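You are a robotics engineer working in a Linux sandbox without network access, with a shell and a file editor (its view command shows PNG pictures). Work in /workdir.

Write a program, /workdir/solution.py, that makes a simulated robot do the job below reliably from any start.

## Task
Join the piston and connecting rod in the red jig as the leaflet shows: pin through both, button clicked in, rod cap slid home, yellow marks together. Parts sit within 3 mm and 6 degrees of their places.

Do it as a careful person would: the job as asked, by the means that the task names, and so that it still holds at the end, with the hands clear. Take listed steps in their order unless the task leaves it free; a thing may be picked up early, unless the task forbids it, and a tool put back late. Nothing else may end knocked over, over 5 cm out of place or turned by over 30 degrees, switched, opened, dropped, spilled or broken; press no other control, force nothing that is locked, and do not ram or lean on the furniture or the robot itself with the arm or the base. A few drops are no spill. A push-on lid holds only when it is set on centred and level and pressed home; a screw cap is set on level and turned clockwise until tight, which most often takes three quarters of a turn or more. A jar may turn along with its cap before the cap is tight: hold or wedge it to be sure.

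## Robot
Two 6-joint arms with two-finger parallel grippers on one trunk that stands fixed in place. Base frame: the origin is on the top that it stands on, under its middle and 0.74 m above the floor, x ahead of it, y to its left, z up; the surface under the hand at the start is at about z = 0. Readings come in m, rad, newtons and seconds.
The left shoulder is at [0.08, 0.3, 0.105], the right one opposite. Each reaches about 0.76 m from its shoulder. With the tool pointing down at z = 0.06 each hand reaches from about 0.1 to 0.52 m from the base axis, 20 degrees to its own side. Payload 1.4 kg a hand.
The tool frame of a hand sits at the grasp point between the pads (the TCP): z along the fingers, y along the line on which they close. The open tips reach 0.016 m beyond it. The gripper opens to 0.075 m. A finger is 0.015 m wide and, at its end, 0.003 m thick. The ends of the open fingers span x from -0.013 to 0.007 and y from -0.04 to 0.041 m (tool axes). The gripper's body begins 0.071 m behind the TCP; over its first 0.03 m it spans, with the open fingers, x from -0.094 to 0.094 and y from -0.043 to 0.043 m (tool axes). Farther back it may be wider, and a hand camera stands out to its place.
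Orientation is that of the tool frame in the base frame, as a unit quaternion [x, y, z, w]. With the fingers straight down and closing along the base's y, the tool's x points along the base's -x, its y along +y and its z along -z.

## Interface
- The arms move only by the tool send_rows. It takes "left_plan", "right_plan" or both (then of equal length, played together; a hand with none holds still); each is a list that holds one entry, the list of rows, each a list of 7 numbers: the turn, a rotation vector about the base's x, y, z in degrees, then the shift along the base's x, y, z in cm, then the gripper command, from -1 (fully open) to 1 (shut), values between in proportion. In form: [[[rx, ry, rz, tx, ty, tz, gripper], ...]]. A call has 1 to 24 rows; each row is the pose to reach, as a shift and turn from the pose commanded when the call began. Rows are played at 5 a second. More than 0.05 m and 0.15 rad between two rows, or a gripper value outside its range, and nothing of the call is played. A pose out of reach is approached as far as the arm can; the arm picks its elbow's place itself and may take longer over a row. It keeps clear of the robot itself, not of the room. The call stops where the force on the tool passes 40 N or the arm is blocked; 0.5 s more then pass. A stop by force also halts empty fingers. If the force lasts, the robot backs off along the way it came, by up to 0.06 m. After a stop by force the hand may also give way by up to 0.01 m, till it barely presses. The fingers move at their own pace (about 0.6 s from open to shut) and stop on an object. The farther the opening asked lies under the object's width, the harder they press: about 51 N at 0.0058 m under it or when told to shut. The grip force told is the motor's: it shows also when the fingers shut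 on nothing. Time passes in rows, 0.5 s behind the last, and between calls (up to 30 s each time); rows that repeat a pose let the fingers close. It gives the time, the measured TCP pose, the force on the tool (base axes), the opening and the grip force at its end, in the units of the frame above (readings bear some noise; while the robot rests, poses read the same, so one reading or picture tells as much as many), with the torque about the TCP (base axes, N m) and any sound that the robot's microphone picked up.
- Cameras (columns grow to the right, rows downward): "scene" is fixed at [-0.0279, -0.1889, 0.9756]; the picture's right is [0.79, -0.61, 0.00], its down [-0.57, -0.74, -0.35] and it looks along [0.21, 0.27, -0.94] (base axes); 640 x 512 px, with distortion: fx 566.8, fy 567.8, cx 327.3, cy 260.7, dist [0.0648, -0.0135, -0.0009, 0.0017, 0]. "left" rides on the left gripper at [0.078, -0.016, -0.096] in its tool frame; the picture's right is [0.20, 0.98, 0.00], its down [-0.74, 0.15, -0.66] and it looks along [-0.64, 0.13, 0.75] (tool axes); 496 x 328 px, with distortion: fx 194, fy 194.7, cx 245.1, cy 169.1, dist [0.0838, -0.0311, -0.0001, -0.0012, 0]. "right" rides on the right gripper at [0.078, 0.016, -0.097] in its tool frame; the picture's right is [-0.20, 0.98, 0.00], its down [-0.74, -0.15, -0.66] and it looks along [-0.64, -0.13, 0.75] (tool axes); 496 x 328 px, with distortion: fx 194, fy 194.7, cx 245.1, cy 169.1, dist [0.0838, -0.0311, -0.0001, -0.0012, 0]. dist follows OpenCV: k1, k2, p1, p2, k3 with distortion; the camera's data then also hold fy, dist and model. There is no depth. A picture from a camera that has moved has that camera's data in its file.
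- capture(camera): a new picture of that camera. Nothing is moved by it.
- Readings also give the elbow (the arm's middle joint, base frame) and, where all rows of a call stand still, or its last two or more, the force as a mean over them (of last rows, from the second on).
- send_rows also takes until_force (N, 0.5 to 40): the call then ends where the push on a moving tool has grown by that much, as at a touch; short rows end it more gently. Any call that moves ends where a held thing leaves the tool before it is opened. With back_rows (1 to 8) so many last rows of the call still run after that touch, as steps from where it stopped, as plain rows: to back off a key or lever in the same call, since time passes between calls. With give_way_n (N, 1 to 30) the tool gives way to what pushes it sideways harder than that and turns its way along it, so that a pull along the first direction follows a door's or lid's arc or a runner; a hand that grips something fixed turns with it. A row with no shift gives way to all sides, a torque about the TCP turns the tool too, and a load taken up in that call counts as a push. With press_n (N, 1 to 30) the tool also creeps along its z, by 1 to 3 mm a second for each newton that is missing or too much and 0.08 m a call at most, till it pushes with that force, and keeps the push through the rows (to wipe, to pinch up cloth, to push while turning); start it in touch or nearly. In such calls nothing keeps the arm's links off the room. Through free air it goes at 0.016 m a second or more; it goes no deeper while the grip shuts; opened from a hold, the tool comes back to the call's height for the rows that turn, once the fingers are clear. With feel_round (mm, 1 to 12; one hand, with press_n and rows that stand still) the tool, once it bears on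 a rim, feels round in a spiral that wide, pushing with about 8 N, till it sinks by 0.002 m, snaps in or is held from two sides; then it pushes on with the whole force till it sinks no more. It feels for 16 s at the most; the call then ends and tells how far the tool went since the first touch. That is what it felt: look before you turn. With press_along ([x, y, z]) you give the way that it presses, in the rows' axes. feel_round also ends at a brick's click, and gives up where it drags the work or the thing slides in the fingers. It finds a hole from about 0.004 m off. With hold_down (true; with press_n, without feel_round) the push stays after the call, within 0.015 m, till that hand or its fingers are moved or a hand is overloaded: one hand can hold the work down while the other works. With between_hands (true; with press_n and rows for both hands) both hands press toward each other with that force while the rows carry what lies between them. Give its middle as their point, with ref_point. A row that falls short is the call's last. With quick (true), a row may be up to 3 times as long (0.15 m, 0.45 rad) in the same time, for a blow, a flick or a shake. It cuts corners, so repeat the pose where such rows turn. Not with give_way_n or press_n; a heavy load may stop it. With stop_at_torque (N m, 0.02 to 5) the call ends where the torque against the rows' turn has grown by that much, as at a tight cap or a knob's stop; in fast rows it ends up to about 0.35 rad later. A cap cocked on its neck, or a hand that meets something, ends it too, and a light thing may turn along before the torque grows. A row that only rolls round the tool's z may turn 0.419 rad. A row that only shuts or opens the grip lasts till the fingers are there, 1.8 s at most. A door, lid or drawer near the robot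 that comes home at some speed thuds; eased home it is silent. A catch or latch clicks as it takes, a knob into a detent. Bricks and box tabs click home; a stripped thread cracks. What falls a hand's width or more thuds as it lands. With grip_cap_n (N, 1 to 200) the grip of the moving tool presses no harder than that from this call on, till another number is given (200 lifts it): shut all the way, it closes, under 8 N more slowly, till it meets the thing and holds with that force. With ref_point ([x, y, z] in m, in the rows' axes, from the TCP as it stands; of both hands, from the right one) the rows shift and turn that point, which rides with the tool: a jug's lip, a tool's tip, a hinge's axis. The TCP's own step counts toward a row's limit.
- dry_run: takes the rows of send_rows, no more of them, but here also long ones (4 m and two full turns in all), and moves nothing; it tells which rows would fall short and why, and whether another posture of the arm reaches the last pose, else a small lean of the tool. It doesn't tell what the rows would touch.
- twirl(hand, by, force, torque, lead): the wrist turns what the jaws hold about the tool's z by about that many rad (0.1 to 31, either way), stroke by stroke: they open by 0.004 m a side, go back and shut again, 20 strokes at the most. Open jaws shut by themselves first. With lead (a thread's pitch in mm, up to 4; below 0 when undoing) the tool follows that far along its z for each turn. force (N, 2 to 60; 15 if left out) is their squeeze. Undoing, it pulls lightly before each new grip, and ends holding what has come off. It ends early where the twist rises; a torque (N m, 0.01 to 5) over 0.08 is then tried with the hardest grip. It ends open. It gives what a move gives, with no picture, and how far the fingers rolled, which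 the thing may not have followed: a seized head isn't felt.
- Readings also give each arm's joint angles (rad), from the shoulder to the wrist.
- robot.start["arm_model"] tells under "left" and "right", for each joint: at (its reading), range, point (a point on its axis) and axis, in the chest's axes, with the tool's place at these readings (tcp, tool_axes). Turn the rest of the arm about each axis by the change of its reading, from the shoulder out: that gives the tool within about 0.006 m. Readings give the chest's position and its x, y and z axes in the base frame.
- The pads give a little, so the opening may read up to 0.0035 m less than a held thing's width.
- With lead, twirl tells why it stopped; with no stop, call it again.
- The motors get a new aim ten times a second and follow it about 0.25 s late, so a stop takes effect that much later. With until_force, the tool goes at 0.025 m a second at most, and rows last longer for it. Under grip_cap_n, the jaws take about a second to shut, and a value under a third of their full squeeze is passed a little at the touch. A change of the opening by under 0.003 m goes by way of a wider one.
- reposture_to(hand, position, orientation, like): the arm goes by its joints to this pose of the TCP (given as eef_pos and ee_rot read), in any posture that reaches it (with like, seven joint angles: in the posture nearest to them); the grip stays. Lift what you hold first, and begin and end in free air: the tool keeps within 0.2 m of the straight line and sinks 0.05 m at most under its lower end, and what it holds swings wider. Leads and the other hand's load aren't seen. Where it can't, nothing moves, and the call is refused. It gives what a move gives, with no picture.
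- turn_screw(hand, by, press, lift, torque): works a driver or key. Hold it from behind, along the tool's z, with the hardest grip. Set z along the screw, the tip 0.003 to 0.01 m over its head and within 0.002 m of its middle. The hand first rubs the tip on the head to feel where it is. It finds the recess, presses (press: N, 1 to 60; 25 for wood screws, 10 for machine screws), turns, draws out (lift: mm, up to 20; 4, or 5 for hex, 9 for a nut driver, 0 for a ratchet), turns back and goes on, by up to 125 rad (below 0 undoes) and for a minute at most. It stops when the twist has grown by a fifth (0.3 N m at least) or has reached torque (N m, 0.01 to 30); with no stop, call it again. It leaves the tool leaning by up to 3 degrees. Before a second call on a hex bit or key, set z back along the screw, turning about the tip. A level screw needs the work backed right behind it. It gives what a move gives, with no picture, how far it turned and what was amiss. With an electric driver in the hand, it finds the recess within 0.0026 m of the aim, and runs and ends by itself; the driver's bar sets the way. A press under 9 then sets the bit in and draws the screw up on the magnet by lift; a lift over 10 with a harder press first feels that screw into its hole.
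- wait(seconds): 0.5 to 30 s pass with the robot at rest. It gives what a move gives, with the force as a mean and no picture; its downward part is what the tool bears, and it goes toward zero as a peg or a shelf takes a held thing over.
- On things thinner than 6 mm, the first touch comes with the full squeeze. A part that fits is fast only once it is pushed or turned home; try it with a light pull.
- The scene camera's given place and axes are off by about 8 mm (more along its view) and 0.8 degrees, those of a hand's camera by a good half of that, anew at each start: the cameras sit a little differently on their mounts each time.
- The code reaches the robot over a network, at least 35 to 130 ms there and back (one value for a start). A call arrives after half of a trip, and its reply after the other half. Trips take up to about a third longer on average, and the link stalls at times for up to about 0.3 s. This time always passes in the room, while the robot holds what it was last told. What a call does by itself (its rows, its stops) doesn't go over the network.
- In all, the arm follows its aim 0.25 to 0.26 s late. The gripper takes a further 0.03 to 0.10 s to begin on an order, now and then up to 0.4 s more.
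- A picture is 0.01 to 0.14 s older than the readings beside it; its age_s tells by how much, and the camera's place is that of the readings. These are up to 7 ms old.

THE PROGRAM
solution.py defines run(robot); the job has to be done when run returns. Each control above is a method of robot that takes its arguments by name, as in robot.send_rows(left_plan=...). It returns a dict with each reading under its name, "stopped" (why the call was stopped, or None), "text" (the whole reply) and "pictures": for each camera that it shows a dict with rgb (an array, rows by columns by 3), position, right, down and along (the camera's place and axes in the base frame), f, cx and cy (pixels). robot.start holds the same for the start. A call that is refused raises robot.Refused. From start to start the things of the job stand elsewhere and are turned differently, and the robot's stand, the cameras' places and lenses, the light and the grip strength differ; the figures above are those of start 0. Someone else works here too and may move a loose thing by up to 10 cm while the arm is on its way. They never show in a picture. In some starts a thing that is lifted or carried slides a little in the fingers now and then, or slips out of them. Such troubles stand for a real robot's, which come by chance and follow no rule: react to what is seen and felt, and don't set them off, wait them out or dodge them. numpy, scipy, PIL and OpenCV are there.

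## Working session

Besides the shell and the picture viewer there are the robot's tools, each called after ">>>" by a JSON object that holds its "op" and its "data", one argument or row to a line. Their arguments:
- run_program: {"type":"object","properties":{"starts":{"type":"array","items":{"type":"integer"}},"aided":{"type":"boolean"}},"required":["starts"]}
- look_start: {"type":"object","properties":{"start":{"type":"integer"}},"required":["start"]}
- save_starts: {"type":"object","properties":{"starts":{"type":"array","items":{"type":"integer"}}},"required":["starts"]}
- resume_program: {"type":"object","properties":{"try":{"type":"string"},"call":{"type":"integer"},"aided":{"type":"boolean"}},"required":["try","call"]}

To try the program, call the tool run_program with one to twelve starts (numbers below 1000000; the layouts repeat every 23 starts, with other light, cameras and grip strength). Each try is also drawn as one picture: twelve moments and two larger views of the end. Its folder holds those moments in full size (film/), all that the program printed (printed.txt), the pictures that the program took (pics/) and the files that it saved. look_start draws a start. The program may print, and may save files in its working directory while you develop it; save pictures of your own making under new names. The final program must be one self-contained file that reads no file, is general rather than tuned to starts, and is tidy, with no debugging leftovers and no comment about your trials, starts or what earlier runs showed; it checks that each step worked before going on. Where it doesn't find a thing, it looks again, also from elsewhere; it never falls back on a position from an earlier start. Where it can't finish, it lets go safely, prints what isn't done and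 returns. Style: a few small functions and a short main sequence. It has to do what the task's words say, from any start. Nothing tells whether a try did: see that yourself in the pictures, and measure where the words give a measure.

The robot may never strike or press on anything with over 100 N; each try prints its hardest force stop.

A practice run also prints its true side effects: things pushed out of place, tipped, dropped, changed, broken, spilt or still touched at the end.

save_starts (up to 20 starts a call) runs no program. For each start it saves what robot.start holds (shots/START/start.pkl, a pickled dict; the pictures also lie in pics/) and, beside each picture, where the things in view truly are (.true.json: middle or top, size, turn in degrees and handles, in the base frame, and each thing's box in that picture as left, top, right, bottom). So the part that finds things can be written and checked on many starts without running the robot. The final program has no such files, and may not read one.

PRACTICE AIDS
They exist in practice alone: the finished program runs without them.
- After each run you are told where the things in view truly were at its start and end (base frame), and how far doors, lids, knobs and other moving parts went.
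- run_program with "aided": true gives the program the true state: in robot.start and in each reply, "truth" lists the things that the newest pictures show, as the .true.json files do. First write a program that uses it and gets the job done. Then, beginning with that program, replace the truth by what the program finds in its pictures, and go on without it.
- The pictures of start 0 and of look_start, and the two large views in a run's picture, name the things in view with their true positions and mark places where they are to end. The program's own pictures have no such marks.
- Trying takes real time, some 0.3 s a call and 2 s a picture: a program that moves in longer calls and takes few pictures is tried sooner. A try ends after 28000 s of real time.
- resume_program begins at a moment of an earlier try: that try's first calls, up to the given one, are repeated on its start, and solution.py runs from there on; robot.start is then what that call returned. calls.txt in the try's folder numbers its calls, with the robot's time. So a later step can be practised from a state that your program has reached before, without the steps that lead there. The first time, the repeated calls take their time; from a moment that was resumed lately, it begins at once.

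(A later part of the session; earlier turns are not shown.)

```bash
cd /workdir/dev; cat p7_cell.py p8_find.py
```

```text
# ---------------------------------------------------------------- the work cell: what is where, and what is in the way

DOWN = pose(turn=np.diag([-1, 1, -1.0]))


class Cell:
    def __init__(self, robot):
        self.robot, self.belief = robot, Belief()
        self.arms = [Arm(robot, name, self.belief) for name in ("left", "right")]
        self.known, self.seen, self.views, self.bench, self.clicked = [], set(), [], {}, False
        T = View(robot.start["pictures"]["scene"]).T
        self.belief.put("scene camera", T, spread((6, 6, 14), 0.7, T))

    def other(self, arm):
        return self.arms[arm is self.arms[0]]

    @staticmethod
    def busy(arm):
        return np.abs(arm.q - arm.rest).max() > 0.1

    def holder(self, name):
        return next((arm for arm in self.arms if arm.held == name), None)

    def model(self, name):
        """The pose of a thing in the base frame, as a function of the belief."""
        arm = self.holder(name)
        tool = arm.model(arm.q) if arm else lambda mean: FLAT
        return lambda mean: tool(mean) @ mean[name]

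    def where(self, name):
        return self.model(name)(self.belief.mean)

    def forget(self, name):
        if name in self.known:
            self.known.remove(name)
            self.seen.discard(name)

    def bodies(self, without=()):
        """Shapes and poses of the things that are known, and of what stands behind the jig."""
        bodies = [(KINDS[name].shape, self.where(name)) for name in self.known if name not in without]
        return bodies + [(FIXTURES, FLAT)] + [(BACKDROP, self.where("jig")) for _ in {"jig"} & set(self.known)]

    # ---- seeing

    def look(self, arm=None):
        """Takes a picture with a hand's camera or the scene camera and corrects the belief by it."""
        camera = arm.name if arm else "scene"
        view = View(self.robot.capture(camera=camera)["pictures"][camera])
        view.arm, view.fits, view.finds = arm, {}, {}
        if arm:
            arm.q = joints_for(arm.side, view.T @ inv(arm.mount))
            arm.age_drift()
            view.open[int(view.centre[1] + 0.28 * view.focal[1]):] = 0
        tool = arm.model(arm.q) if arm else lambda mean: FLAT
        view.eye = lambda mean: tool(mean) @ mean[f"{camera} camera"]
        self.frame(view)
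        for other in self.arms:
            balls = arm_balls(other.side, other.true(other.q), hand_balls(other.side, other.width))
            view.cover(balls[:10] if other is arm else balls)
        samples = self.bench[camera] = self.bench.get(camera, [])[-9:] + [view.bench_colours()]
        view.balance(np.median(np.vstack(samples + [view.rgb[view.size[1] // 4, ::50]]), axis=0))
        if arm and arm.finger_fits < 4 and arm.width > 0.074:
            self.fit_fingers(view, tool)
        for name in list(self.known):
            self.track(view, name)
        self.views = self.views[-15:] + [view]
        return view

    def frame(self, view):
        """Gives a view the pose and the screens that are believed now."""
        view.T = view.eye(self.belief.mean)
        view.fingers = [(fingers_shape(round(view.arm.width / MM), True), view.arm.tool())] if view.arm else []
        view.screens = self.bodies() + view.fingers

    def measure(self, view, shape, model, blur, doubt=0):
        """Fits a shape where the belief puts it; gives the fit and the call that takes it in."""
        eye = view.T
        guess, slopes = self.belief.linearise(lambda mean: eye @ inv(view.eye(mean)) @ model(mean))
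        blur = spread(blur, blur) + swing(eye[:3, 3], guess, 0, 0.05)
        fit = locate(view, shape, guess, slopes @ self.belief.cov @ slopes.T + blur + doubt)

        def accept():
            self.belief.update(slopes, fit.weight, fit.pull, blur)
            self.frame(view)
        return fit, accept

    def fit_fingers(self, view, tool):
        view.screens.pop()
        fit, accept = self.measure(view, fingers_shape(75, False), tool, 0.4)
        view.fits["fingers"] = fit
        if fit.score > 0.55:
            view.arm.finger_fits += 1
            accept()
        self.frame(view)

    def track(self, view, name):
        """Corrects the belief by how a known thing looks in a view, allowing for a part having shifted."""
        kind, T, arm = KINDS[name], self.where(name), self.holder(name)
        line = Outline(view, kind.shape, T, 100)
        least = 0.2 if name in self.seen else 0.45
        if len(line.index) < max(15, least * line.whole) or kind.shape.radius * view.scale(T[:3, 3]) < 9:
            return
        fit, accept = self.measure(view, kind.shape, self.model(name), kind.blur)
        if name in PARTS and (fit.score < kind.sure + 0.15 or fit.surprise > 12):
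            shift = swing(PAD, self.belief.mean[name], (4, 0.4, 4), (1.5, 7, 1.5)) if arm else resting_doubt(name, T, 4, 5)
            frame = np.kron(np.eye(2), arm.tool()[:3, :3] if arm else np.eye(3))
            wider = self.measure(view, kind.shape, self.model(name), kind.blur, frame @ shift @ frame.T)
            if wider[0].score > max(fit.score + 0.08 * (fit.surprise < 12) - 0.02, kind.sure + 0.05):
                self.belief.loosen(name, shift)
                fit, accept = wider
        view.fits[name] = fit
        if self.sees(view, name):
            self.seen.add(name)
            accept()

    def adopt(self, view, name, T, doubt):
        """Takes a thing to be about at T if the view bears it out."""
        self.belief.put(name, T, doubt)
        self.known.append(name)
        self.track(view, name)
        if not self.sees(view, name):
            self.forget(name)
        return name in self.known

    @staticmethod
    def sees(view, name):
        fit = view.fits.get(name)
        return bool(fit) and fit.score - 0.005 * fit.surprise * (name in PARTS) > KINDS[name].sure

    # ---- keeping clear

    def floor(self):
        """The height under which something unknown may stand."""
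        return 0.04 if "piston" in self.known else 0.07

    def clearance(self, balls, without=()):
        """The free distance around each of a stack of balls, up to 4 cm."""
        centres, room = balls[..., :3], balls[..., 3] + 0.04
        for shape, T in self.bodies(without):
            near = np.linalg.norm(centres - carry(T, shape.middle), axis=-1) < shape.radius + room
            room[near] = np.minimum(room[near], shape.distance(carry(inv(T), centres[near])))
        return room - balls[..., 3]

    def room(self, arm, q, width=None, without=(), floor=0.0):
        """The least free distance around an arm and what it holds, for each of a stack of postures."""
        in_hand = hand_balls(arm.side, arm.width if width is None else width)
        if width is None and arm.held:
            in_hand = np.vstack([in_hand, place_balls(self.belief.mean[arm.held], part_balls(arm.held))])
        balls = arm_balls(arm.side, arm.true(q), in_hand)
        trunk, balls = balls[..., :8, :], balls[..., 4:, :]
        room = np.minimum(balls[..., 2] - balls[..., 3] - floor, self.clearance(balls, (arm.held, *without)))
        other = self.other(arm)
        other = arm_balls(other.side, other.rest, hand_balls(other.side, 0.075)[-17::2]) + (0, 0, 0, 0.02)
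        return np.minimum.reduce([room.min(axis=-1), apart(balls[..., 16:, :], trunk), apart(balls, other)])

    def travel(self, arm, goal, without=()):
        """Takes an arm to a posture on a way that keeps well clear of everything."""
        def cost(vias):
            ends = [np.broadcast_to(q, (len(vias), 1, 6)) for q in (arm.q, goal)]
            corners = np.concatenate([ends[0], vias, ends[1]], axis=1)
            lengths = np.linalg.norm(np.diff(corners, axis=1) * (1, 1, 1, 0.5, 0.5, 0.3), axis=2)
            path = np.linspace(corners[:, :-1], corners[:, 1:], 12, axis=2)
            room = self.room(arm, path, None, without, self.floor())
            tight = np.maximum(0.03 - room, 0) ** 2 + 0.01 * (slack(path) < 0.02)
            return (lengths * (1 + 8000 * tight.mean(axis=2))).sum(axis=1), lengths.sum(axis=1)

        best = np.linspace(arm.q, goal, 4)[1:3]
        (least,), (length,) = cost(best[None])
        postures = [goal]
        if least > 1.15 * length + 0.05:
            for width in (0.5, 0.4, 0.3, 0.2, 0.15, 0.1, 0.06):
                vias = best + width * (DICE.normal(size=(24, 1, 6)) + DICE.normal(size=(24, 2, 6))) * (0.7, 0.5, 0.5, 0.6, 0.4, 0.4)
                vias = np.clip(vias, LEAST + 0.1, MOST - 0.1)
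                costs = cost(vias)[0]
                if costs.min() < least:
                    least, best = costs.min(), vias[costs.argmin()]
                    postures = [*best, goal]
        corners = np.array([arm.q, *postures])
        room = self.room(arm, np.linspace(corners[:-1], corners[1:], 25, axis=1).reshape(-1, 6), None, without)
        if room.min() < min(room[0], room[-1], 0.008) - 0.004:
            raise Setback(f"no clear way for the {arm.name} arm")
        arm.sweep(postures)

    def use(self, arm):
        """Parks the other arm."""
        if self.busy(self.other(arm)):
            self.travel(self.other(arm), self.other(arm).rest)
        return arm

    def choose_rests(self):
        """Picks for each arm a folded posture well away from the jig."""
        for arm in self.arms:
            postures = np.array([(turn, *FOLDED[1:]) for turn in np.linspace(-1.6, 1.6, 17)])
            tools = links(arm.side, postures)[6][:, :3, 3]
            away = np.minimum(np.linalg.norm((tools - carry(self.where("jig"), (0.07, 0, 0)))[:, :2], axis=1), 0.42)
            room = np.minimum(self.room(arm, postures), 0.04)
            arm.rest = postures[np.argmax(away + 12 * room - 0.03 * np.abs(postures[:, 0]))]

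    def look_at(self, point, distance, arms=None, slant=0):
        """Brings a hand's camera to a fresh viewpoint of a point, slanted by about so many degrees, and looks."""
        options = []
        for arm, farther in itertools.product(arms or [arm for arm in self.arms if not arm.held], (0, 0.035, 0.08)):
            bearing = np.arctan2(point[1] - 0.3 * arm.side, point[0] - 0.06)
            leans = np.array(list(itertools.product((0, 12, 24, 36, 50), (-25, 0, 25), range(-90, 91, 30)))) * DEG
            tools = turns(2, bearing) @ turns(1, -leans[:, 0]) @ turns(0, leans[:, 1]) @ DOWN @ turns(2, leans[:, 2])
            cameras = tools @ self.belief.mean[f"{arm.name} camera"]
            sights = cameras[:, :3, :3] @ unit((0, -0.42, 1))
            eyes = point - (distance + farther) * sights
            tools[:, :3, 3] = eyes - cameras[:, :3, 3]
            postures = arm.readings(tools)
            fit = slack(postures) > 0.1
            fit[fit] = self.room(arm, postures[fit], floor=self.floor()) > 0.02
            stale = sum(np.exp(-np.sum((eyes - view.T[:3, 3]) ** 2, axis=1) / 0.07 ** 2) for view in self.views[-8:])
            costs = 3 * np.abs(np.cos(slant * DEG) + sights[:, 2]) + stale + 8 * farther
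            costs += 0.2 * np.linalg.norm(postures - arm.q, axis=1)
            for shape, T in self.bodies(PARTS):
                costs += 2 * shape.hides(carry(inv(T), point + 0.01 * Z), carry(inv(T), eyes))
            costs += 0.4 * self.busy(self.other(arm))
            options += [(costs[k], arm, postures[k]) for k in np.flatnonzero(fit)]
        for _, arm, q in sorted(options, key=lambda option: option[0])[:3]:
            with contextlib.suppress(Setback):
                self.travel(self.use(arm), q)
                return self.look(arm)
        return None

    def close_up(self, name, T, slant=0):
        shape = KINDS[name].shape
        return self.look_at(carry(T, shape.middle), 0.17 + 0.5 * shape.radius, slant=slant)

    def inspect(self, name, slant=0):
        """Looks at a known thing from a fresh viewpoint; tells whether it is seen where it is believed."""
        view = self.close_up(name, self.where(name), slant)
        return bool(view) and self.sees(view, name)


def apart(balls, others):
    a, b = balls.astype(np.float32), np.swapaxes(others, -1, -2).astype(np.float32)
    squares = (a[..., :3] ** 2).sum(axis=-1)[..., None] + (b[..., :3, :] ** 2).sum(axis=-2)[..., None, :]
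    return (np.sqrt(np.abs(squares - 2 * a[..., :3] @ b[..., :3, :])) - a[..., 3:] - b[..., 3:, :]).min(axis=(-1, -2))


# ---------------------------------------------------------------- finding things

# Where the furniture stands from the jig, and the doubt about it (mm, degrees).
FURNITURE = {"cradle": ((-215, 25, 0), (25, 8, 0.3), 1.5), "sockets": ((360, -8, 0), (25, 8, 0.3), 1.5),
             "leaflet": ((70, 225, 0), (110, 30, 0.3), 7)}


def first_views(cell):
    """Pictures in which to seek the jig: with the folded arms turned this way and that, then from the hands."""
    for turn in (0, 0.9):
        for arm in cell.arms:
            arm.rest = np.r_[turn, FOLDED[1:]]
            arm.sweep([arm.rest])
        yield cell.look()
    for arm in cell.arms:
        arm.rest = FOLDED
    for arm, y in itertools.product(cell.arms, (0.1, 0, 0.2)):
        yield cell.look_at(np.array([0.24, y * arm.side, 0]), 0.28, [arm])


def find_jig(cell):
    shape = KINDS["jig"].shape
    for view in filter(None, first_views(cell)):
        for rough in search(view, "jig", blobs(view, KINDS["jig"], 0.28 * X, 0.36, 3))[:2]:
            doubt = spread((8, 8, 1), (0.1, 0.1, 2)) + swing(view.T[:3, 3], rough.T, 8, 2.5 if view.arm else 0.7)
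            starts = [rough.T @ pose((x, 0, 0)) for x in np.linspace(-0.05, 0.05, 15)]
            fit, T = max(((Fit(view, shape, T, doubt, T, (7, 5, 3, 2, 1.5)), T) for T in starts), key=lambda pair: pair[0].merit)
            T = moved(T, (fit.T - T)[:3, 3] * (1, 1, 0))
            if min(fit.shown, fit.score) > 0.5 and cell.adopt(view, "jig", T, spread((25, 25, 0.2), (0.05, 0.05, 2))):
                return view
    raise Setback("the red jig is nowhere to be seen")


def survey(cell):
    """Folds the arms, finds the furniture and lets each hand's camera learn its errors on the jig."""
    view = find_jig(cell)
    for name, (place, shift, yaw) in FURNITURE.items():
        T = cell.where("jig") @ pose(np.array(place) * MM)
        cell.belief.put(name, T, spread(shift, (0.1, 0.1, yaw), T))
        cell.known.append(name)
        cell.track(view, name)
    cell.choose_rests()
    for arm in cell.arms:
        for along in (0.07, 0.07 - 0.1 * arm.side, 0.07 + 0.05 * arm.side):
            cell.look_at(carry(cell.where("jig"), (along, 0, 0.03)), 0.25, [arm])


def stands_free(cell, name, T):
    points = carry(T, KINDS[name].shape.at[::5])
    depth = np.min([shape.distance(carry(inv(B), points)) for shape, B in cell.bodies()], axis=0)
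    return np.mean(depth < -2 * MM) < 0.12


def sightings(cell, name, tried):
    """Where the recent pictures may show a part, other than at the places tried; the likeliest first."""
    kind, fits = KINDS[name], []
    for view in cell.views[::-1]:
        if name not in view.finds:
            view.screens = cell.bodies() + view.fingers
            view.finds[name] = search(view, name, blobs(view, kind, carry(cell.where("jig"), (0.07, 0, 0)), 0.6, 4))
        fits += [fit for fit in view.finds[name] if fit.merit > kind.sure - 0.15 and stands_free(cell, name, fit.T)
                 and all(np.linalg.norm(fit.T[:3, 3] - place) > 0.03 for place in tried)]
        if any(fit.merit > kind.sure + 0.15 for fit in fits):
            break
    places = np.array([fit.T[:3, 3] for fit in fits])

    def support(fit):
        return fit.merit + 0.02 * min(np.sum(np.linalg.norm(places - fit.T[:3, 3], axis=1) < 0.02), 8)
    return sorted(fits, key=support, reverse=True)


def confirm(cell, name, T):
    """Looks closely for a part on the bench about at T, from as many sides as it takes to tell how it rests."""
    kind, views, rivals = KINDS[name], [], []

    def merit(rival, view):
        doubt = resting_doubt(name, rival.T, 2, 3) + swing(view.T[:3, 3], rival.T, 1.5, 0.4)
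        return locate(view, kind.shape, rival.T, doubt, 2).merit * kind.allowances[rival.way]

    for slant in (0, 40, 30, 20):
        view = cell.close_up(name, T, slant)
        if not view:
            break
        views.append(view)
        pixels = [view.project(kind.spot(T)), *blobs(view, kind, carry(T, kind.shape.middle), 0.05 + kind.shape.radius, 2)]
        rivals = rivals[:3] + [fit for fit in search(view, name, pixels, True) if stands_free(cell, name, fit.T)][:5]
        if not rivals:
            break
        merits = np.array([[merit(rival, view) for view in views] for rival in rivals])
        order = np.argsort(-merits.mean(axis=1))
        rivals, merits = [rivals[k] for k in order], merits[order]
        T = rivals[0].T
        if merits[0].max() < kind.sure - 0.15 + 0.05 * len(views):
            break
        lead = min([(merits[0] - row).sum() for row, rival in zip(merits, rivals) if rival.way != rivals[0].way], default=1)
        if np.sum(merits[0] > kind.sure) > 1 and (lead > 0.12 or len(views) > 3):
            if cell.adopt(view, name, T, resting_doubt(name, T, 4, 4)):
                return True
    return False


def find(cell, name):
    """Finds a part in the recent pictures, or else in new ones from all over the bench."""
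    spots = [(x, y, 0) for x in (0.3, -0.25, 0.1, 0.45, -0.07) for y in (0.11, -0.11)]
    for _ in range(2):
        tried = []
        for looked, spot in enumerate(spots):
            while fits := sightings(cell, name, tried):
                if fits[0].merit < KINDS[name].sure and len(tried) > 2 + looked // 2:
                    break
                tried.append(fits[0].T[:3, 3])
                if confirm(cell, name, fits[0].T):
                    return
            cell.look_at(carry(cell.where("jig"), spot), 0.26)
    raise Setback(f"the {name} is nowhere to be seen")


def overlook(cell):
    """Looks with the scene camera while both arms are out of the way."""
    for arm in cell.arms:
        cell.use(arm)
    cell.look()


def relocate(cell, name):
    """Finds a part anew that is not quite where it was believed to be."""
    T = cell.where(name)
    cell.forget(name)
    cell.views = []
    if carry(T, KINDS[name].shape.points)[:, 2].min() > 8 * MM:
        for slant in (10, 35):
            view = cell.close_up(name, T, slant)
            fit = view and locate(view, KINDS[name].shape, T, spread(7, 10), 20)
            if fit and fit.score > KINDS[name].sure + 0.05 and cell.adopt(view, name, fit.T, spread(3, 4)):
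                if cell.inspect(name, 25):
                    return
                cell.forget(name)
    if not confirm(cell, name, moved(T, -Z * carry(T, KINDS[name].shape.points)[:, 2].min())):
        overlook(cell)
        find(cell, name)


def verify(cell, name):
    """Makes sure by a fresh look where a part is."""
    if name not in cell.belief.mean:
        find(cell, name)
    elif not (name in cell.known and (cell.inspect(name) or cell.inspect(name, 30))):
        relocate(cell, name)
```

```bash
cd /workdir/dev; cat p9_plan.py p9y_hand.py
```

```text
# ---------------------------------------------------------------- taking hold

HOVER = 0.05
WEIGHTS = {"piston": 3.0, "rod": 4.0, "pin": 0.7, "button": 0.4, "cap": 1.0}


def grasps(site, closing, width, leans, cost=0.0):
    """Tool poses in a part's frame, with width and cost, that close on a site (mm); leans count from straight down."""
    for way, lean in itertools.product((closing, -closing), leans):
        ahead = carry(spin(closing, lean), -Z)
        axes = np.array([np.cross(way, ahead), way, ahead]).T
        yield pose(np.array(site) * MM - axes @ PAD, axes), width * MM, cost


GRASPS = {
    "piston": [*grasps((-5.6, 0, 17), X, 43.6, range(-60, 61, 10))],
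    "rod": [*grasps((85, 0, -1), Y, 21.5, range(-40, 41, 10))],
    "pin": [*grasps((0, 0, 15), Y, 18.8, around(10)), *grasps((0, 0, 3), Y, 18.8, around(10), 0.3)],
    "button": [*grasps((0, 0, 4), Y, 23, around(10)), *grasps((0, 0, 0), Y, 23, range(100, 261, 10), 0.3)],
    "cap": [*grasps((25.5, 0, 0), X, 10.5, range(-40, 41, 10)),
            *grasps((9, 29.5, 0), Y, 17, range(-40, 41, 10), 1), *grasps((9, -29.5, 0), Y, 17, range(-40, 41, 10), 1)],
}

# How a part may be set down between two grasps: the attitude in which it comes to rest, and others that tip into it.
PARKINGS = {"pin": [[FLAT], [spin(Y, 90)]], "button": [[FLAT, spin(Y, 20)], [spin(Y, 90), spin(Y, 105)]]}


def twins(name, T):
    """The poses that a part's symmetry makes the same as T, as far as they can matter to a grasp."""
    if name not in ("pin", "button"):
        return T[None]
    ends = [T, T @ spin(X, 180)] if name == "pin" else [T]
    if abs(T[2, 2]) > 0.95:
        return np.array([max(ends, key=lambda end: end[2, 2]) @ spin(Z, yaw) for yaw in around(20)])
    return np.array([end @ pose(turn=np.arctan2(end[2, 1], end[2, 0]) * Z) for end in ends])


def tightness(margin):
    return np.where(margin > -2 * MM, (np.maximum(6 * MM - margin, 0) / (3 * MM)) ** 2, np.inf)


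def strain(arm, tools):
    """What it costs an arm to come down to each of a stack of tool poses, if nothing but the bench is in the way."""
    costs = np.full(tools.shape[:-2], np.inf)
    fit = (tools[..., 2, 2] < -0.55) & (np.abs(tools[..., 2, 1]) < 0.3)
    fit[fit] = slack(arm.readings(tools[fit])) > 0.1
    tools, balls = tools[fit], hand_balls(arm.side, 0.04)
    postures = arm.readings(tools)
    free = np.minimum(slack(postures), slack(arm.readings(raised(tools, HOVER))))
    lowest = (tools[:, 2, :3] @ balls[:, :3].T - balls[:, 3]).min(axis=1, initial=1) + tools[:, 2, 3]
    lean = np.arccos(-tools[:, 2, 2].clip(-1, 1)) / (35 * DEG)
    stretch = np.maximum(np.linalg.norm(tools[:, :2, 3] - (0.06, 0.3 * arm.side), axis=1) - 0.38, 0) / 0.08
    again = sum(1.5 * np.exp(-np.sum((postures - q) ** 2, axis=1) / 0.3 ** 2) for q in arm.tried)
    costs[fit] = np.where((free > 0.1) & (lowest > 0), 0.5 * (lean ** 2 + lean ** 4 + stretch ** 2) + again
                          + tightness(lowest + 3 * MM) + (np.maximum(0.3 - free, 0) / 0.15) ** 2, np.inf)
    return costs


def crowding(cell, arm, name, tools, widths):
    """What the things around add to the cost of some tool poses, and how wide the fingers had best be open there."""
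    costs, openings = np.zeros(len(tools)), np.zeros(len(tools))
    for width in np.unique(widths):
        rows = widths == width
        postures = arm.readings(np.array([raised(tools[rows], height) for height in (0, 0.015, HOVER)]))
        spare = np.array([18, 12, 7]) * MM
        margins = np.array([np.minimum(cell.room(arm, postures, width + more, [name], -1).min(axis=0), more / 2) for more in spare])
        costs[rows], openings[rows] = tightness(margins.max(axis=0)), width + spare[margins.argmax(axis=0)]
    return costs, openings


class Holds:
    """The cost of each grasp by each arm for each of a stack of poses of a part."""

    def __init__(self, cell, name, poses, choices=None):
        self.cell, self.name, self.poses, self.checked = cell, name, poses, set()
        self.grips, self.widths, extra = map(np.array, zip(*(choices or GRASPS[name])))
        self.costs = np.hstack([strain(arm, poses[:, None] @ self.grips) + extra for arm in cell.arms])
        self.openings = np.zeros_like(self.costs)

    def check(self, rows):
        """Adds the cost of crowding to some rows; tells whether they all had it already."""
        rows = set(rows) - self.checked
        for row, (k, arm) in itertools.product(rows, enumerate(self.cell.arms)):
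            usable = np.flatnonzero(np.isfinite(self.costs[row].reshape(2, -1)[k]))
            more, openings = crowding(self.cell, arm, self.name, self.poses[row] @ self.grips[usable], self.widths[usable])
            self.costs[row, usable + k * len(self.grips)] += more
            self.openings[row, usable + k * len(self.grips)] = openings
        self.checked |= rows
        return not rows

    def hold(self, row, column):
        k, grip = divmod(column, len(self.grips))
        return Hold(self.cell.arms[k], self.poses[row], self.grips[grip], self.widths[grip], self.openings[row, column])


Hold = collections.namedtuple("Hold", "arm pose grip width opening")


def parkings(cell, name):
    """Poses on free spots of the bench, a number for the rest that each leads to, and whether it is that rest."""
    shape, poses, states, final = KINDS[name].shape, [], [], []
    spots = carry(cell.where("jig"), box(np.arange(-0.3, 0.5, 0.085), (-0.16, -0.11, 0.11, 0.16), [0])) * (1, 1, 0)
    for k, attitudes in enumerate(PARKINGS.get(name, [[FLAT]])):
        upright = len(twins(name, attitudes[0])) > 2
        for (n, spot), attitude, yaw in itertools.product(enumerate(spots), attitudes, around(30)):
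            T = resting(shape, [attitude], [yaw])[0]
            poses.append(moved(T, spot - carry(T, shape.middle) * (1, 1, 0)))
            states.append(((k * 100 + n) * 360 + yaw * (not upright)))
            final.append(attitude is attitudes[0])
    poses = np.array(poses)
    free = cell.clearance(place_balls(poses, part_balls(name)), [name]).min(axis=1) > 0.015
    return poses[free], np.unique(np.array(states)[free], return_inverse=True)[1], np.array(final)[free]


def route(holds, states, final):
    """The cheapest chain of grasps from the last state but one to the last, as (row, column, row) and its cost."""
    placing = holds.costs * np.where(states == states.max(), 2, 1)[:, None] + 0.5 * ~final[:, None]
    picking = np.where(final[:, None], holds.costs, np.inf)
    to_go = np.r_[np.full(states.max(), np.inf), 0]
    for _ in range(5):
        onward = placing + to_go[states][:, None]
        totals = picking + onward.min(axis=0) + 2.5
        np.minimum.at(to_go, states, totals.min(axis=1))
    state, chain = states.max() - 1, []
    while np.isfinite(to_go[state]) and state != states.max() and len(chain) < 5:
        row, column = np.unravel_index(np.where((states == state)[:, None], totals, np.inf).argmin(), totals.shape)
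        chain.append((row, column, onward[:, column].argmin()))
        state = states[chain[-1][2]]
    return chain, to_go[-2]


def plan(cell, name, goal):
    """The next grasp on a part's way to a goal, the hold with which it ends, and whether that is at the goal."""
    starts, goals = twins(name, cell.where(name)), twins(name, goal)
    for direct in (True, False):
        poses, states, final = (np.zeros((0, 4, 4)), np.zeros(0, int), np.zeros(0, bool)) if direct else parkings(cell, name)
        states = np.r_[states, np.repeat(states.max(initial=-1) + np.array([1, 2]), (len(starts), len(goals)))]
        final = np.r_[final, np.ones(len(starts) + len(goals), bool)]
        holds = Holds(cell, name, np.vstack([poses, starts, goals]))
        chain, cost = route(holds, states, final)
        while not holds.check(row for link in chain for row in link[::2]):
            chain, cost = route(holds, states, final)
        if chain and (cost < 6 or not direct):
            start, column, end = chain[0]
            return holds.hold(start, column), holds.hold(end, column), len(chain) == 1
    raise Setback(f"no way to grasp the {name}")


# ---------------------------------------------------------------- moving parts

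def rise(arm, height=HOVER):
    """Lifts a hand straight up, as far as it reaches."""
    for T in (raised(arm.tool(), share * height) for share in (1, 0.7, 0.4)):
        if slack(arm.readings(T)) > 0.08:
            return arm.glide(T, 0.05)


def take(cell, name, hold):
    """Brings the fingers round a part and shuts them."""
    arm, twin = cell.use(hold.arm), inv(cell.where(name)) @ hold.pose
    cell.belief.derive(name, lambda mean: mean[name] @ twin, np.zeros((6, 6)))
    arm.opening = 0.075
    arm.tried.append(arm.readings(hold.pose @ hold.grip))
    cell.travel(arm, arm.joints(raised(cell.where(name) @ hold.grip, HOVER)))
    if not cell.sees(cell.look(arm), name):
        verify(cell, name)
        raise Setback(f"the {name} is not under the hand")
    arm.opening, T = hold.opening, cell.where(name) @ hold.grip
    arm.glide(raised(T, 0.035))
    arm.glide(T, 0.03)
    arm.settle(T, carry(T, PAD), 1.3 * MM)
    arm.grip(0)
    if not -4.5 * MM < arm.width - hold.width < 2 * MM:
        arm.grip(hold.opening)
        raise Setback(f"the fingers missed the {name}")
    tool, pads = arm.model(arm.q), pose(PAD)

    def in_hand(mean):
        slip = gap(pads, inv(tool(mean)) @ mean[name] @ hold.grip @ pads) * (1, 0, 1, 0, 1, 0)
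        return moved(pads, slip) @ inv(hold.grip @ pads)
    cell.belief.derive(name, in_hand, swing(PAD, inv(hold.grip), (0.8, 0.4, 0.6), (1, 1.5, 1)))
    arm.held, arm.hold = name, hold


def laid(T, height):
    return pose((*T[:2, 3], height), np.arctan2(T[1, 0], T[0, 0]) * Z)


class Carrier:
    """A hand that brings a part, or else its fingertips, to a goal. Offsets are in mm along the jig's axes."""

    def __init__(self, cell, hold, goal, feature=(0, 0, 0)):
        self.cell, self.arm, self.name, self.hold = cell, hold.arm, hold.arm.held, hold
        self.goal, self.twin, self.feature = goal, inv(goal()) @ hold.pose, np.array(feature) * MM
        self.arm.snapped = False

    def in_hand(self):
        return self.cell.belief.mean[self.name] if self.name else inv(self.hold.grip)

    def target(self, offset):
        return moved(self.goal() @ self.twin, self.cell.where("jig")[:3, :3] @ offset * MM)

    def tool(self, offset):
        return self.target(offset) @ inv(self.in_hand())

    def point(self):
        return carry(self.arm.tool() @ self.in_hand(), self.feature)

    def offset(self):
        return (self.point() - carry(self.target((0, 0, 0)), self.feature)) @ self.cell.where("jig")[:3, :3] / MM

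    def look(self):
        """Tells whether the part is seen in the fingers."""
        return self.cell.sees(self.cell.look(self.arm), self.name)

    def arrive(self):
        """Lifts the part and carries it over the goal."""
        self.arm.weight = WEIGHTS[self.name]
        rise(self.arm)
        seen = self.look()
        self.cell.travel(self.arm, self.arm.joints(self.tool((0, 0, HOVER / MM))))
        return self.look() or seen

    def line_up(self, offset, within=0.8, length=0.03, force=None):
        """Goes to an offset, looks, and corrects."""
        self.go(offset, force)
        self.look()
        self.arm.settle(self.tool(offset), carry(self.target(offset), self.feature), within * MM, length, self.push(force))

    def push(self, force):
        return None if force is None else self.cell.where("jig")[:3, :3] @ force

    def go(self, offset, force=None):
        self.arm.glide(self.tool(offset), 0.025, self.push(force))
        return self.offset()

    def press(self, force):
        self.arm.press(self.push(force), self.point())
        return self.offset()

    def let_go(self, flat=None):
        """Opens the fingers and lifts the hand; the part is taken to lie flat at a height if one is given."""
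        model = self.cell.model(self.name)
        self.cell.belief.derive(self.name, lambda mean: model(mean) if flat is None else laid(model(mean), flat),
                                spread((1, 1, 0.5), (0.7, 0.7, 1)))
        self.arm.held = None
        self.arm.grip(self.hold.opening)
        rise(self.arm)
        self.arm.opening = 0.075


def set_down(cell, hold):
    """Puts the part in a hand down on the bench, and looks how it came to rest."""
    hand = Carrier(cell, hold, lambda: hold.pose)
    hand.arrive()
    hand.go((0, 0, 6))
    hand.go((0, 0, -2), (0, 0, -1))
    hand.let_go()
    relocate(cell, hand.name)


def fetch(cell, name, goal, feature=(0, 0, 0)):
    """Brings a part over its goal, by way of the bench if no single grasp will do."""
    verify(cell, name)
    for _ in range(5):
        start, end, direct = plan(cell, name, goal())
        take(cell, name, start)
        if direct:
            hand = Carrier(cell, end, goal, feature)
            if not hand.arrive():
                raise Setback(f"the {name} does not sit in the fingers as it should")
            return hand
        set_down(cell, end)
    raise Setback(f"the {name} cannot be brought into a good grasp")


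def take_to_slide(cell, name, goal):
    """Grasps a part where it lies on the jig in a way that also suits the end of its slide."""
    holds = Holds(cell, name, np.array([cell.where(name), goal()]))
    holds.check((0, 1))
    costs = holds.costs.sum(axis=0)
    if not np.isfinite(costs.min()):
        raise Setback(f"no way to slide the {name}")
    take(cell, name, holds.hold(0, costs.argmin()))
    return Carrier(cell, holds.hold(1, costs.argmin()), goal)


def fingertips_on(cell, name, top, opening):
    """Sets the fingertips on a part that stands in the bore, so many mm above its middle."""
    def goal():
        return pose(cell.where(name)[:3, 3] + top * MM * Z)

    holds = Holds(cell, name, twins("button", goal()), [*grasps((0, 0, 5), Y, 0, range(-30, 31, 10))])
    holds.check(range(len(holds.poses)))
    if not np.isfinite(holds.costs.min()):
        raise Setback(f"no way to press on the {name}")
    hand = Carrier(cell, holds.hold(*np.unravel_index(holds.costs.argmin(), holds.costs.shape)), goal)
    arm = cell.use(hand.arm)
    arm.tried.append(arm.readings(hand.tool((0, 0, 0))))
    cell.travel(arm, arm.joints(hand.tool((0, 0, HOVER / MM))))
    hand.look()
    arm.opening = opening
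    hand.line_up((0, 0, 9), 1.2)
    hand.go((0, 0, -2), (0, 0, -1))
    return hand


def free_hands(cell):
    """After a setback: lets go of what lies on something, puts back what is in the air, and lifts the hands."""
    for arm in cell.arms:
        name, hold = arm.held, arm.hold
        if name:
            arm.send([arm.aim] * 3)
        if name and arm.width < 0.4 * hold.width:
            print(f"To report: the {name} slipped from the fingers and was dropped.")
            cell.belief.derive(name, cell.model(name), spread(10, 10))
            arm.held, arm.weight = None, 0.0
            rise(arm)
            relocate(cell, name)
        elif name and arm.weight:
            set_down(cell, hold)
        elif name:
            Carrier(cell, hold, lambda: hold.pose).let_go()
        elif cell.room(arm, arm.q, floor=cell.floor()) < 0.015:
            rise(arm)
        arm.opening = 0.075
```

```bash
cd /workdir/dev; cat p9z_job.py; cat rec.py lib.py ed.py seg.sh
```

```text
# ---------------------------------------------------------------- the job

# In mm: the height of the parts' middle plane on the jig, the seated piston's place along the jig,
# the rod from its eye to its split face, and the seated button above the middle of the bore.
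LEVEL, SEAT, ROD_LENGTH, BUTTON_SEAT = 51.0, -27.3, 139.1, 29.4


def on_jig(cell, x):
    return cell.where("jig") @ pose((x * MM, 0, LEVEL * MM))


def bore(cell, z=0):
    return pose(cell.where("piston")[:3, 3] + z * MM * Z, cell.where("jig")[:3, :3])


def along_rod(cell, x):
    return laid(cell.where("rod") @ pose((x * MM, 0, 0)), cell.where("rod")[2, 3])


def lies_at(cell, name, goal, shift, turn):
    """Whether a part is known to lie within so many mm and degrees of a goal, along and about its axes."""
    if name not in cell.known:
        return False
    T = inv(goal) @ cell.where(name)
    tilt = min(angle(twin[:3, 2], Z) for twin in twins(name, T)) if name in ("pin", "button") else rotvec(T[:3, :3]) / DEG
    return np.all(np.abs(T[:3, 3]) < np.array(shift) * MM) and np.all(np.abs(tilt) < turn)


def piston_seated(cell):
    return lies_at(cell, "piston", on_jig(cell, SEAT), (3, 2, 2.5), (3.5, 4, 4))


def rod_laid(cell):
    return lies_at(cell, "rod", on_jig(cell, 0), (45, 8, 2.5), (4, 2, 5))


def rod_home(cell):
    return rod_laid(cell) and lies_at(cell, "rod", bore(cell), (2, 1.3, 2.5), 4)


def pin_entered(cell):
    return "piston" in cell.known and lies_at(cell, "pin", bore(cell), (4, 4, 46), 10)


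def pin_home(cell):
    return pin_entered(cell) and lies_at(cell, "pin", bore(cell), 4, 10)


def button_entered(cell):
    return pin_home(cell) and lies_at(cell, "button", bore(cell, BUTTON_SEAT + 1), (2.2, 2.2, 3.5), 14)


def cap_laid(cell):
    return rod_laid(cell) and lies_at(cell, "cap", along_rod(cell, ROD_LENGTH + 25), (32, 6, 2.5), (4, 7, 10))


def cap_home(cell):
    return rod_laid(cell) and lies_at(cell, "cap", along_rod(cell, ROD_LENGTH), (1.6, 2, 2.5), 6)


def seat_piston(cell):
    hand = fetch(cell, "piston", lambda: on_jig(cell, SEAT + 1.8))
    hand.line_up((0, 0, 32), 1.2)
    hand.line_up((0, 0, 7))
    hand.go((0, 0, -3), (0, 0, -3))
    hand.go((-7, 0, -2), (-1, 0, -3))
    hand.look()
    hand.let_go(LEVEL * MM)
    verify(cell, "piston")
    cell.inspect("piston", 35)


def lay(cell, name, goal, feature):
    hand = fetch(cell, name, goal, feature)
    hand.line_up((0, 0, 14), 1.2)
    hand.go((0, 0, -2), (0, 0, -1 - WEIGHTS[name] / 2))
    hand.let_go(LEVEL * MM)
    verify(cell, name)


def lay_rod(cell):
    lay(cell, "rod", lambda: on_jig(cell, 20), (130, 0, 0))


def slide_rod(cell):
    hand, drag = take_to_slide(cell, "rod", lambda: bore(cell)), np.array([-2.5, 0, 0])
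    if hand.offset()[0] > 25:
        hand.line_up((33, 0, 0), 1, 0.06, drag)
    for _ in range(3):
        hand.line_up((12, 0, 0), 0.8, 0.06, drag * np.sign(hand.offset()[0] - 12))
        hand.go((-5, 0, 0), drag)
        hand.look()
        if np.all(np.abs(hand.offset()[:2]) < (2, 0.9)):
            break
    if hand.offset()[0] > 15:
        hand.go((45, 0, 0), -drag)
    hand.let_go(LEVEL * MM)
    verify(cell, "rod")
    verify(cell, "piston")


def look_for_pin(cell):
    """Sees whether the pin stands out of the bore, or else shows its bright end in it."""
    cell.forget("pin")
    for slant in (20, 0, 0):
        view = cell.look_at(bore(cell, 28)[:3, 3], 0.17, slant=slant)
        if not view or not cell.sees(view, "piston"):
            continue
        fit = max((locate(view, KINDS["pin"].shape, bore(cell, z), spread((1, 1, 4), 2)) for z in range(10, 46, 7)), key=merit_of)
        if fit.score > 0.55 and cell.adopt(view, "pin", fit.T, spread(1.5, 2)):
            return
        end, boss = (view.project(carry(bore(cell, z), level(arc(radius), 0) * MM))[None] for radius, z in ((6.7, 23), (13.5, 28)))
        if np.median(sample(view.colour, end)[..., 2]) > 0.55 * np.median(sample(view.colour, boss)[..., 2]):
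            cell.belief.derive("pin", lambda mean: mean["piston"], spread(0.1, 0.1))
            cell.known.append("pin")
            return


def insert(hand, above, depth):
    """Pecks at the bore with a part until it goes down to within a depth of its goal."""
    for x, y in ((0, 0), (0, 0), (1.5, 0), (-1.5, 0), (0, 1.5), (0, -1.5)):
        hand.line_up((x, y, above))
        if hand.go((x, y, -3), (0, 0, -1))[2] < depth:
            return
    raise Setback(f"the {hand.name} does not enter the bore")


def insert_pin(cell):
    hand = fetch(cell, "pin", lambda: bore(cell, 30), (0, 0, -24))
    insert(hand, 28, 15)
    if hand.offset()[2] > 2:
        hand.press((0, 0, -6))
    hand.let_go()
    look_for_pin(cell)


def push_pin(cell):
    hand = fingertips_on(cell, "pin", 24, 9 * MM)
    hand.go((0, 0, (bore(cell, 1)[2, 3] - cell.where("pin")[2, 3]) / MM), (0, 0, -4))
    hand.press((0, 0, -12))
    rise(hand.arm)
    hand.arm.opening = 0.075
    look_for_pin(cell)


def click(hand, forces):
    """Presses ever harder until the button is heard to snap in."""
    for force in forces:
        if not hand.arm.snapped:
            hand.press((0, 0, -force))
    hand.cell.clicked = hand.arm.snapped


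def insert_button(cell):
    hand = fetch(cell, "button", lambda: bore(cell, BUTTON_SEAT + 0.6), (0, 0, -7.5))
    insert(hand, 10, 3.5)
    click(hand, (6, 12))
    hand.let_go()
    verify(cell, "button")


def push_button(cell):
    hand = fingertips_on(cell, "button", 7.3, 0)
    click(hand, (8, 16, 28))
    rise(hand.arm)
    hand.arm.opening = 0.075
    verify(cell, "button")


def lay_cap(cell):
    lay(cell, "cap", lambda: along_rod(cell, ROD_LENGTH + 43), (0, 0, 0))


def slide_cap(cell):
    hand = take_to_slide(cell, "cap", lambda: along_rod(cell, ROD_LENGTH))
    if hand.offset()[0] > 27:
        hand.line_up((37, 0, 2.5), 0.7)
        hand.go((35, 0, -0.5), (0, 0, -0.5))
        for side in (0, 1, -1, 1.5, -1.5):
            if hand.go((23, 4 * side, 0), (-1.5, 1.5 * side, -0.5))[0] < 28:
                break
    if hand.offset()[0] < 28:
        hand.go((-3, 0, 0), (-2, 0, 0))
        hand.press((-8, 0, -1))
        hand.look()
        if hand.offset()[0] > 1:
            hand.press((-14, 0, -1))
    else:
        hand.go((42, 0, 0), (1, 0, 0))
    hand.let_go(LEVEL * MM)
    verify(cell, "cap")


def next_step(cell):
    """The step that the parts call for as they lie now, or None when the job is done."""
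    if not (pin_home(cell) or cell.clicked):
        rod_inside = "piston" in cell.known and lies_at(cell, "rod", bore(cell), (30, 20, 5), 10)
        if not (piston_seated(cell) or rod_inside):
            return seat_piston
        if not (rod_laid(cell) or rod_inside):
            return lay_rod
        if not rod_home(cell):
            return slide_rod
        return push_pin if pin_entered(cell) else insert_pin
    if not cell.clicked:
        return push_button if button_entered(cell) else insert_button
    if not cap_home(cell):
        return slide_cap if cap_laid(cell) else lay_cap
    return None


def attempt(cell, step):
    """Does a step; after a setback, frees the hands for the next."""
    for action in (step, free_hands, free_hands, free_hands):
        try:
            return action(cell)
        except (Setback, cell.robot.Refused) as trouble:
            print(f"Setback: {trouble}.")


def find_parts(cell):
    overlook(cell)
    for name in ("rod", "piston", "cap", "button", "pin"):
        with contextlib.suppress(Setback):
            find(cell, name)


def assemble(cell):
    tries = collections.Counter()
    while (step := next_step(cell)) and tries[step] < 7:
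        tries[step] += 1
        attempt(cell, step)
        if next_step(cell) is not step:
            for arm in cell.arms:
                arm.tried = []


def retire(cell):
    for arm in cell.arms:
        cell.use(arm)


def run(robot):
    cell = Cell(robot)
    attempt(cell, survey)
    if "jig" in cell.known:
        attempt(cell, find_parts)
        assemble(cell)
        attempt(cell, retire)
    for text, done in (("piston in the cradle", piston_seated), ("pin through piston and rod", pin_home),
                       ("button clicked in", lambda cell: cell.clicked), ("cap slid home", cap_home)):
        print(f"{text}: {'done' if 'jig' in cell.known and done(cell) else 'NOT done'}")
"development aids: logs of calls, views and moves"
from lib import *
import lib, traceback
class Recorder:
    def __init__(s,robot): s.robot=robot; s.start=robot.start; s.Refused=robot.Refused; s.log=[('start',{},robot.start)]
    def __getattr__(s,k):
        def call(**kw):
            t=time.time(); r=getattr(s.robot,k)(**kw); r['wall']=time.time()-t; s.log.append((k,kw,r)); return r
        return call
LOOKS=[]; MOVES=[]
_look=Cell.look
def look(cell,arm=None):
    t=time.process_time(); v=_look(cell,arm); r=cell.robot.log[-1][2]; cam=arm.name if arm else 'scene'
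    LOOKS.append(dict(call=len(cell.robot.log)-1,cam=cam,pic=r['pictures'][cam],T=v.T.copy(),open=v.open.copy(),bench=(v.rgb/np.maximum(v.colour,1e-6))[v.colour.min(2)>.1][0],
        things={n:cell.where(n) for n in cell.known},truth=r.get('truth'),fits={n:(f.score,f.shown,f.surprise,f.T) for n,f in v.fits.items()},
        arms={a.name:dict(q=a.q.copy(),aim=a.aim.copy(),heading=a.heading.copy(),width=a.width,tool=a.tool(),held=a.held) for a in cell.arms},mean={k:m.copy() for k,m in cell.belief.mean.items()}))
    note(f"look {len(LOOKS)-1} {cam} c{len(cell.robot.log)-1} "+' '.join(f'{n[:4]}={f.score:.2f}/{f.shown:.1f}/{f.surprise:.0f}' for n,f in v.fits.items()))
    return v
Cell.look=look
_follow=Arm.follow
def follow(a,path,*k,**kw):
    q0=a.q.copy(); b,fr=a.bias.copy(),a.friction.copy(); r=_follow(a,path,*k,**kw)
    MOVES.append(dict(arm=a.name,q0=q0,goal=np.array(path[-1]),prev=np.array(path[max(-4,-len(path))]),q=a.q.copy(),aim=a.aim.copy(),heading=a.heading.copy(),n=len(path),bias=b,friction=fr,weight=a.weight,args=(k,kw),call=len(a.robot.log)-1))
    return r
Arm.follow=follow
def note(*a):
    with open('notes.txt','a') as f: print(*a,file=f)
lib.note=note
def guarded(job):
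    def run(robot):
        robot=Recorder(robot); t0=time.time(); c0=time.process_time()
        try: job(robot)
        except Exception as e: note(traceback.format_exc()); print('EXC',repr(e)[:200])
        note(f'wall {time.time()-t0:.0f} cpu {time.process_time()-c0:.0f} robot',{k:(sum(c[0]==k for c in robot.log),round(sum(c[2].get('wall',0) for c in robot.log if c[0]==k))) for k in {c[0] for c in robot.log}},os.environ.get('OMP_NUM_THREADS'),os.environ.get('OPENBLAS_NUM_THREADS'))
        pickle.dump(dict(looks=LOOKS,moves=MOVES,start=robot.start,calls=[(k,kw,{a:b for a,b in r.items() if a!='pictures'}) for k,kw,r in robot.log]),open('rec.pkl','wb'))
        LOOKS.clear(); MOVES.clear()
    return run
def things(cell):
    for k,kw,r in cell.robot.log[::-1]:
        if r.get('truth'): t=r['truth']; return t['things'] if isinstance(t,dict) else t
    return []
def state(cell,tag,*more):
    J=cell.where('jig'); o=f'{tag} c{len(cell.robot.log)-1}: '
    for n in PARTS:
        if n in cell.known:
            g=gap(FLAT,inv(J)@cell.where(n))
            if abs(g[1])<.06 and -.08<g[0]<.22: o+=f'{n} {(g[:3]*1000).round(1)} {(g[3:]/DEG).round(1)} '
    note(o,*more)
def checkpoint(cell,tag):
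    r=cell.robot; n=len(r.log)-1+getattr(cell,'offset',0)
    d=dict(belief=cell.belief,known=cell.known,seen=cell.seen,bench=cell.bench,arms=[{k:(None if k=='hold' else v) for k,v in a.__dict__.items() if k not in('robot','belief')} for a in cell.arms],call=n,more={k:v for k,v in cell.__dict__.items() if k in('clicked',)})
    pickle.dump(d,open(f'cp_{n}.pkl','wb')); return n
def restore(robot,path):
    d=pickle.load(open(path,'rb')); cell=Cell.__new__(Cell); cell.robot,cell.belief,cell.known,cell.seen,cell.bench,cell.views,cell.offset=robot,d['belief'],d['known'],d['seen'],d['bench'],[],d['call']; cell.__dict__.update(d['more'])
    cell.arms=[Arm.__new__(Arm) for _ in d['arms']]
    for a,x in zip(cell.arms,d['arms']): a.__dict__.update(x); a.robot,a.belief=robot,cell.belief
    return cell
def now(cell): return len(cell.robot.log)-1
def logged(cls,name):
    f=getattr(cls,name)
    def g(h,*a,**k):
        r=f(h,*a,**k); last=next(c[2] for c in h.cell.robot.log[::-1] if c[0]!='capture')
        o=h.offset() if name!='let_go' else np.zeros(3); e=gap(FLAT,inv(h.cell.where('jig'))@pose(turn=(h.arm.tool()@h.in_hand()@inv(h.target((0,0,0))))[:3,:3])@h.cell.where('jig'))[3:]/DEG*(name!='let_go')
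        note(f"  {name}{str(a).replace(' ','').replace('np.float64','')[:44]} c{now(h.cell)} at {o.round(1)} {e.round(1)} F{np.array(last[h.arm.name+'_contact_force'])} w{h.arm.width*1000:.1f}",'SNAP'*h.arm.snapped); return r
    setattr(cls,name,g)
for n in('go','line_up','press','let_go','arrive'): logged(Carrier,n)
def wrap(name,before=None,after=None):
    f=getattr(lib,name)
    def g(*a,**k):
        if before: before(*a,**k)
        r=f(*a,**k)
        if after: after(r,*a,**k)
        return r
    g.__name__=name; setattr(lib,name,g)
TN={'piston':'piston','rod':'connecting rod','pin':'gudgeon pin','button':'pin button','cap':'rod cap'}
def true_of(cell,n): return next((t for t in things(cell) if t['name']==TN[n]),None)
def versus(cell,n,T=None):
    t=true_of(cell,n); T=cell.where(n) if T is None else T; m=carry(T,KINDS[n].shape.middle)
    return f"{n} {m.round(3)} tilt {angle(T[:3,2],Z):.0f}"+(f" | true off {((m-t['centre'])*1000).round()} tilt {t['tilt']}" if t else '')
wrap('take',lambda cell,name,hold:note(f'take {name} {hold.arm.name} lean {angle((hold.pose@hold.grip)[:3,2],-Z):.0f} open {hold.opening*1000:.0f} c{now(cell)}',versus(cell,name)),
     lambda r,cell,name,hold:note(f'  width {hold.arm.width*1000:.1f} in hand',(gap(inv(hold.grip),cell.belief.mean[name])*1000).round(1)))
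wrap('confirm',None,lambda r,cell,name,T:note(f'confirm {r} c{now(cell)}',versus(cell,name,None if r else T)))
wrap('relocate',lambda cell,name:note(f'relocate {name} c{now(cell)}'))
wrap('set_down',lambda cell,hold:note(f'set_down lean {angle((hold.pose@hold.grip)[:3,2],-Z):.0f} at {hold.pose[:3,3].round(3)} tilt {angle(hold.pose[:3,2],Z):.0f}'))
def judged(cell):
    t={n:true_of(cell,n) for n in PARTS}
    return ' '.join(f"{n[:3]}{((np.array(x['centre'])-t['piston']['centre'])@cell.where('jig')[:3,:3]*1000).round()}t{x['tilt']}" for n,x in t.items() if x and t['piston'] and n!='piston' and x['centre'][2]>.04)
wrap('attempt',lambda cell,step:note(f'STEP {step.__name__} call {checkpoint(cell,step.__name__)}'),lambda r,cell,step:'jig' in cell.known and state(cell,'after',judged(cell)))
def _print(*a):
    note('PRINT',*a)
    if 'done' not in a[0] or 'NOT' in a[0]: print(*a)
lib.print=_print
import glob,pickle,json,time,sys,os
for _f in sorted(glob.glob('/workdir/dev/p[0-9]*.py')): exec(compile(open(_f).read(),_f,'exec'))
np.set_printoptions(precision=3,suppress=True,linewidth=170)
def sub(f,a,b):
    f='/workdir/dev/'+f; s=open(f).read(); assert s.count(a)==1,(f,a,s.count(a)); open(f,'w').write(s.replace(a,b))
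def cut(f,a,b,new):
    "replaces from a up to (not including) b; b None = end"
    f='/workdir/dev/'+f; s=open(f).read(); assert s.count(a)==1,(f,a,s.count(a)); i=s.index(a); j=len(s) if b is None else s.index(b,i+1); open(f,'w').write(s[:i]+new+s[j:])
#!/bin/bash
# seg.sh run from to : notes between two STEP call numbers
awk -v a=$2 -v b=$3 '/^STEP/{n=$NF} n>=a && n<b' /workdir/runs/$1/notes.txt | sed -E 's/ (crad|sock|leaf|fing)=[^ ]*//g; s/  +/ /g; s/\[ /[/g; s/ \]/]/g; s/^look [0-9]+ /look /' | cut -c1-${4:-170}
```

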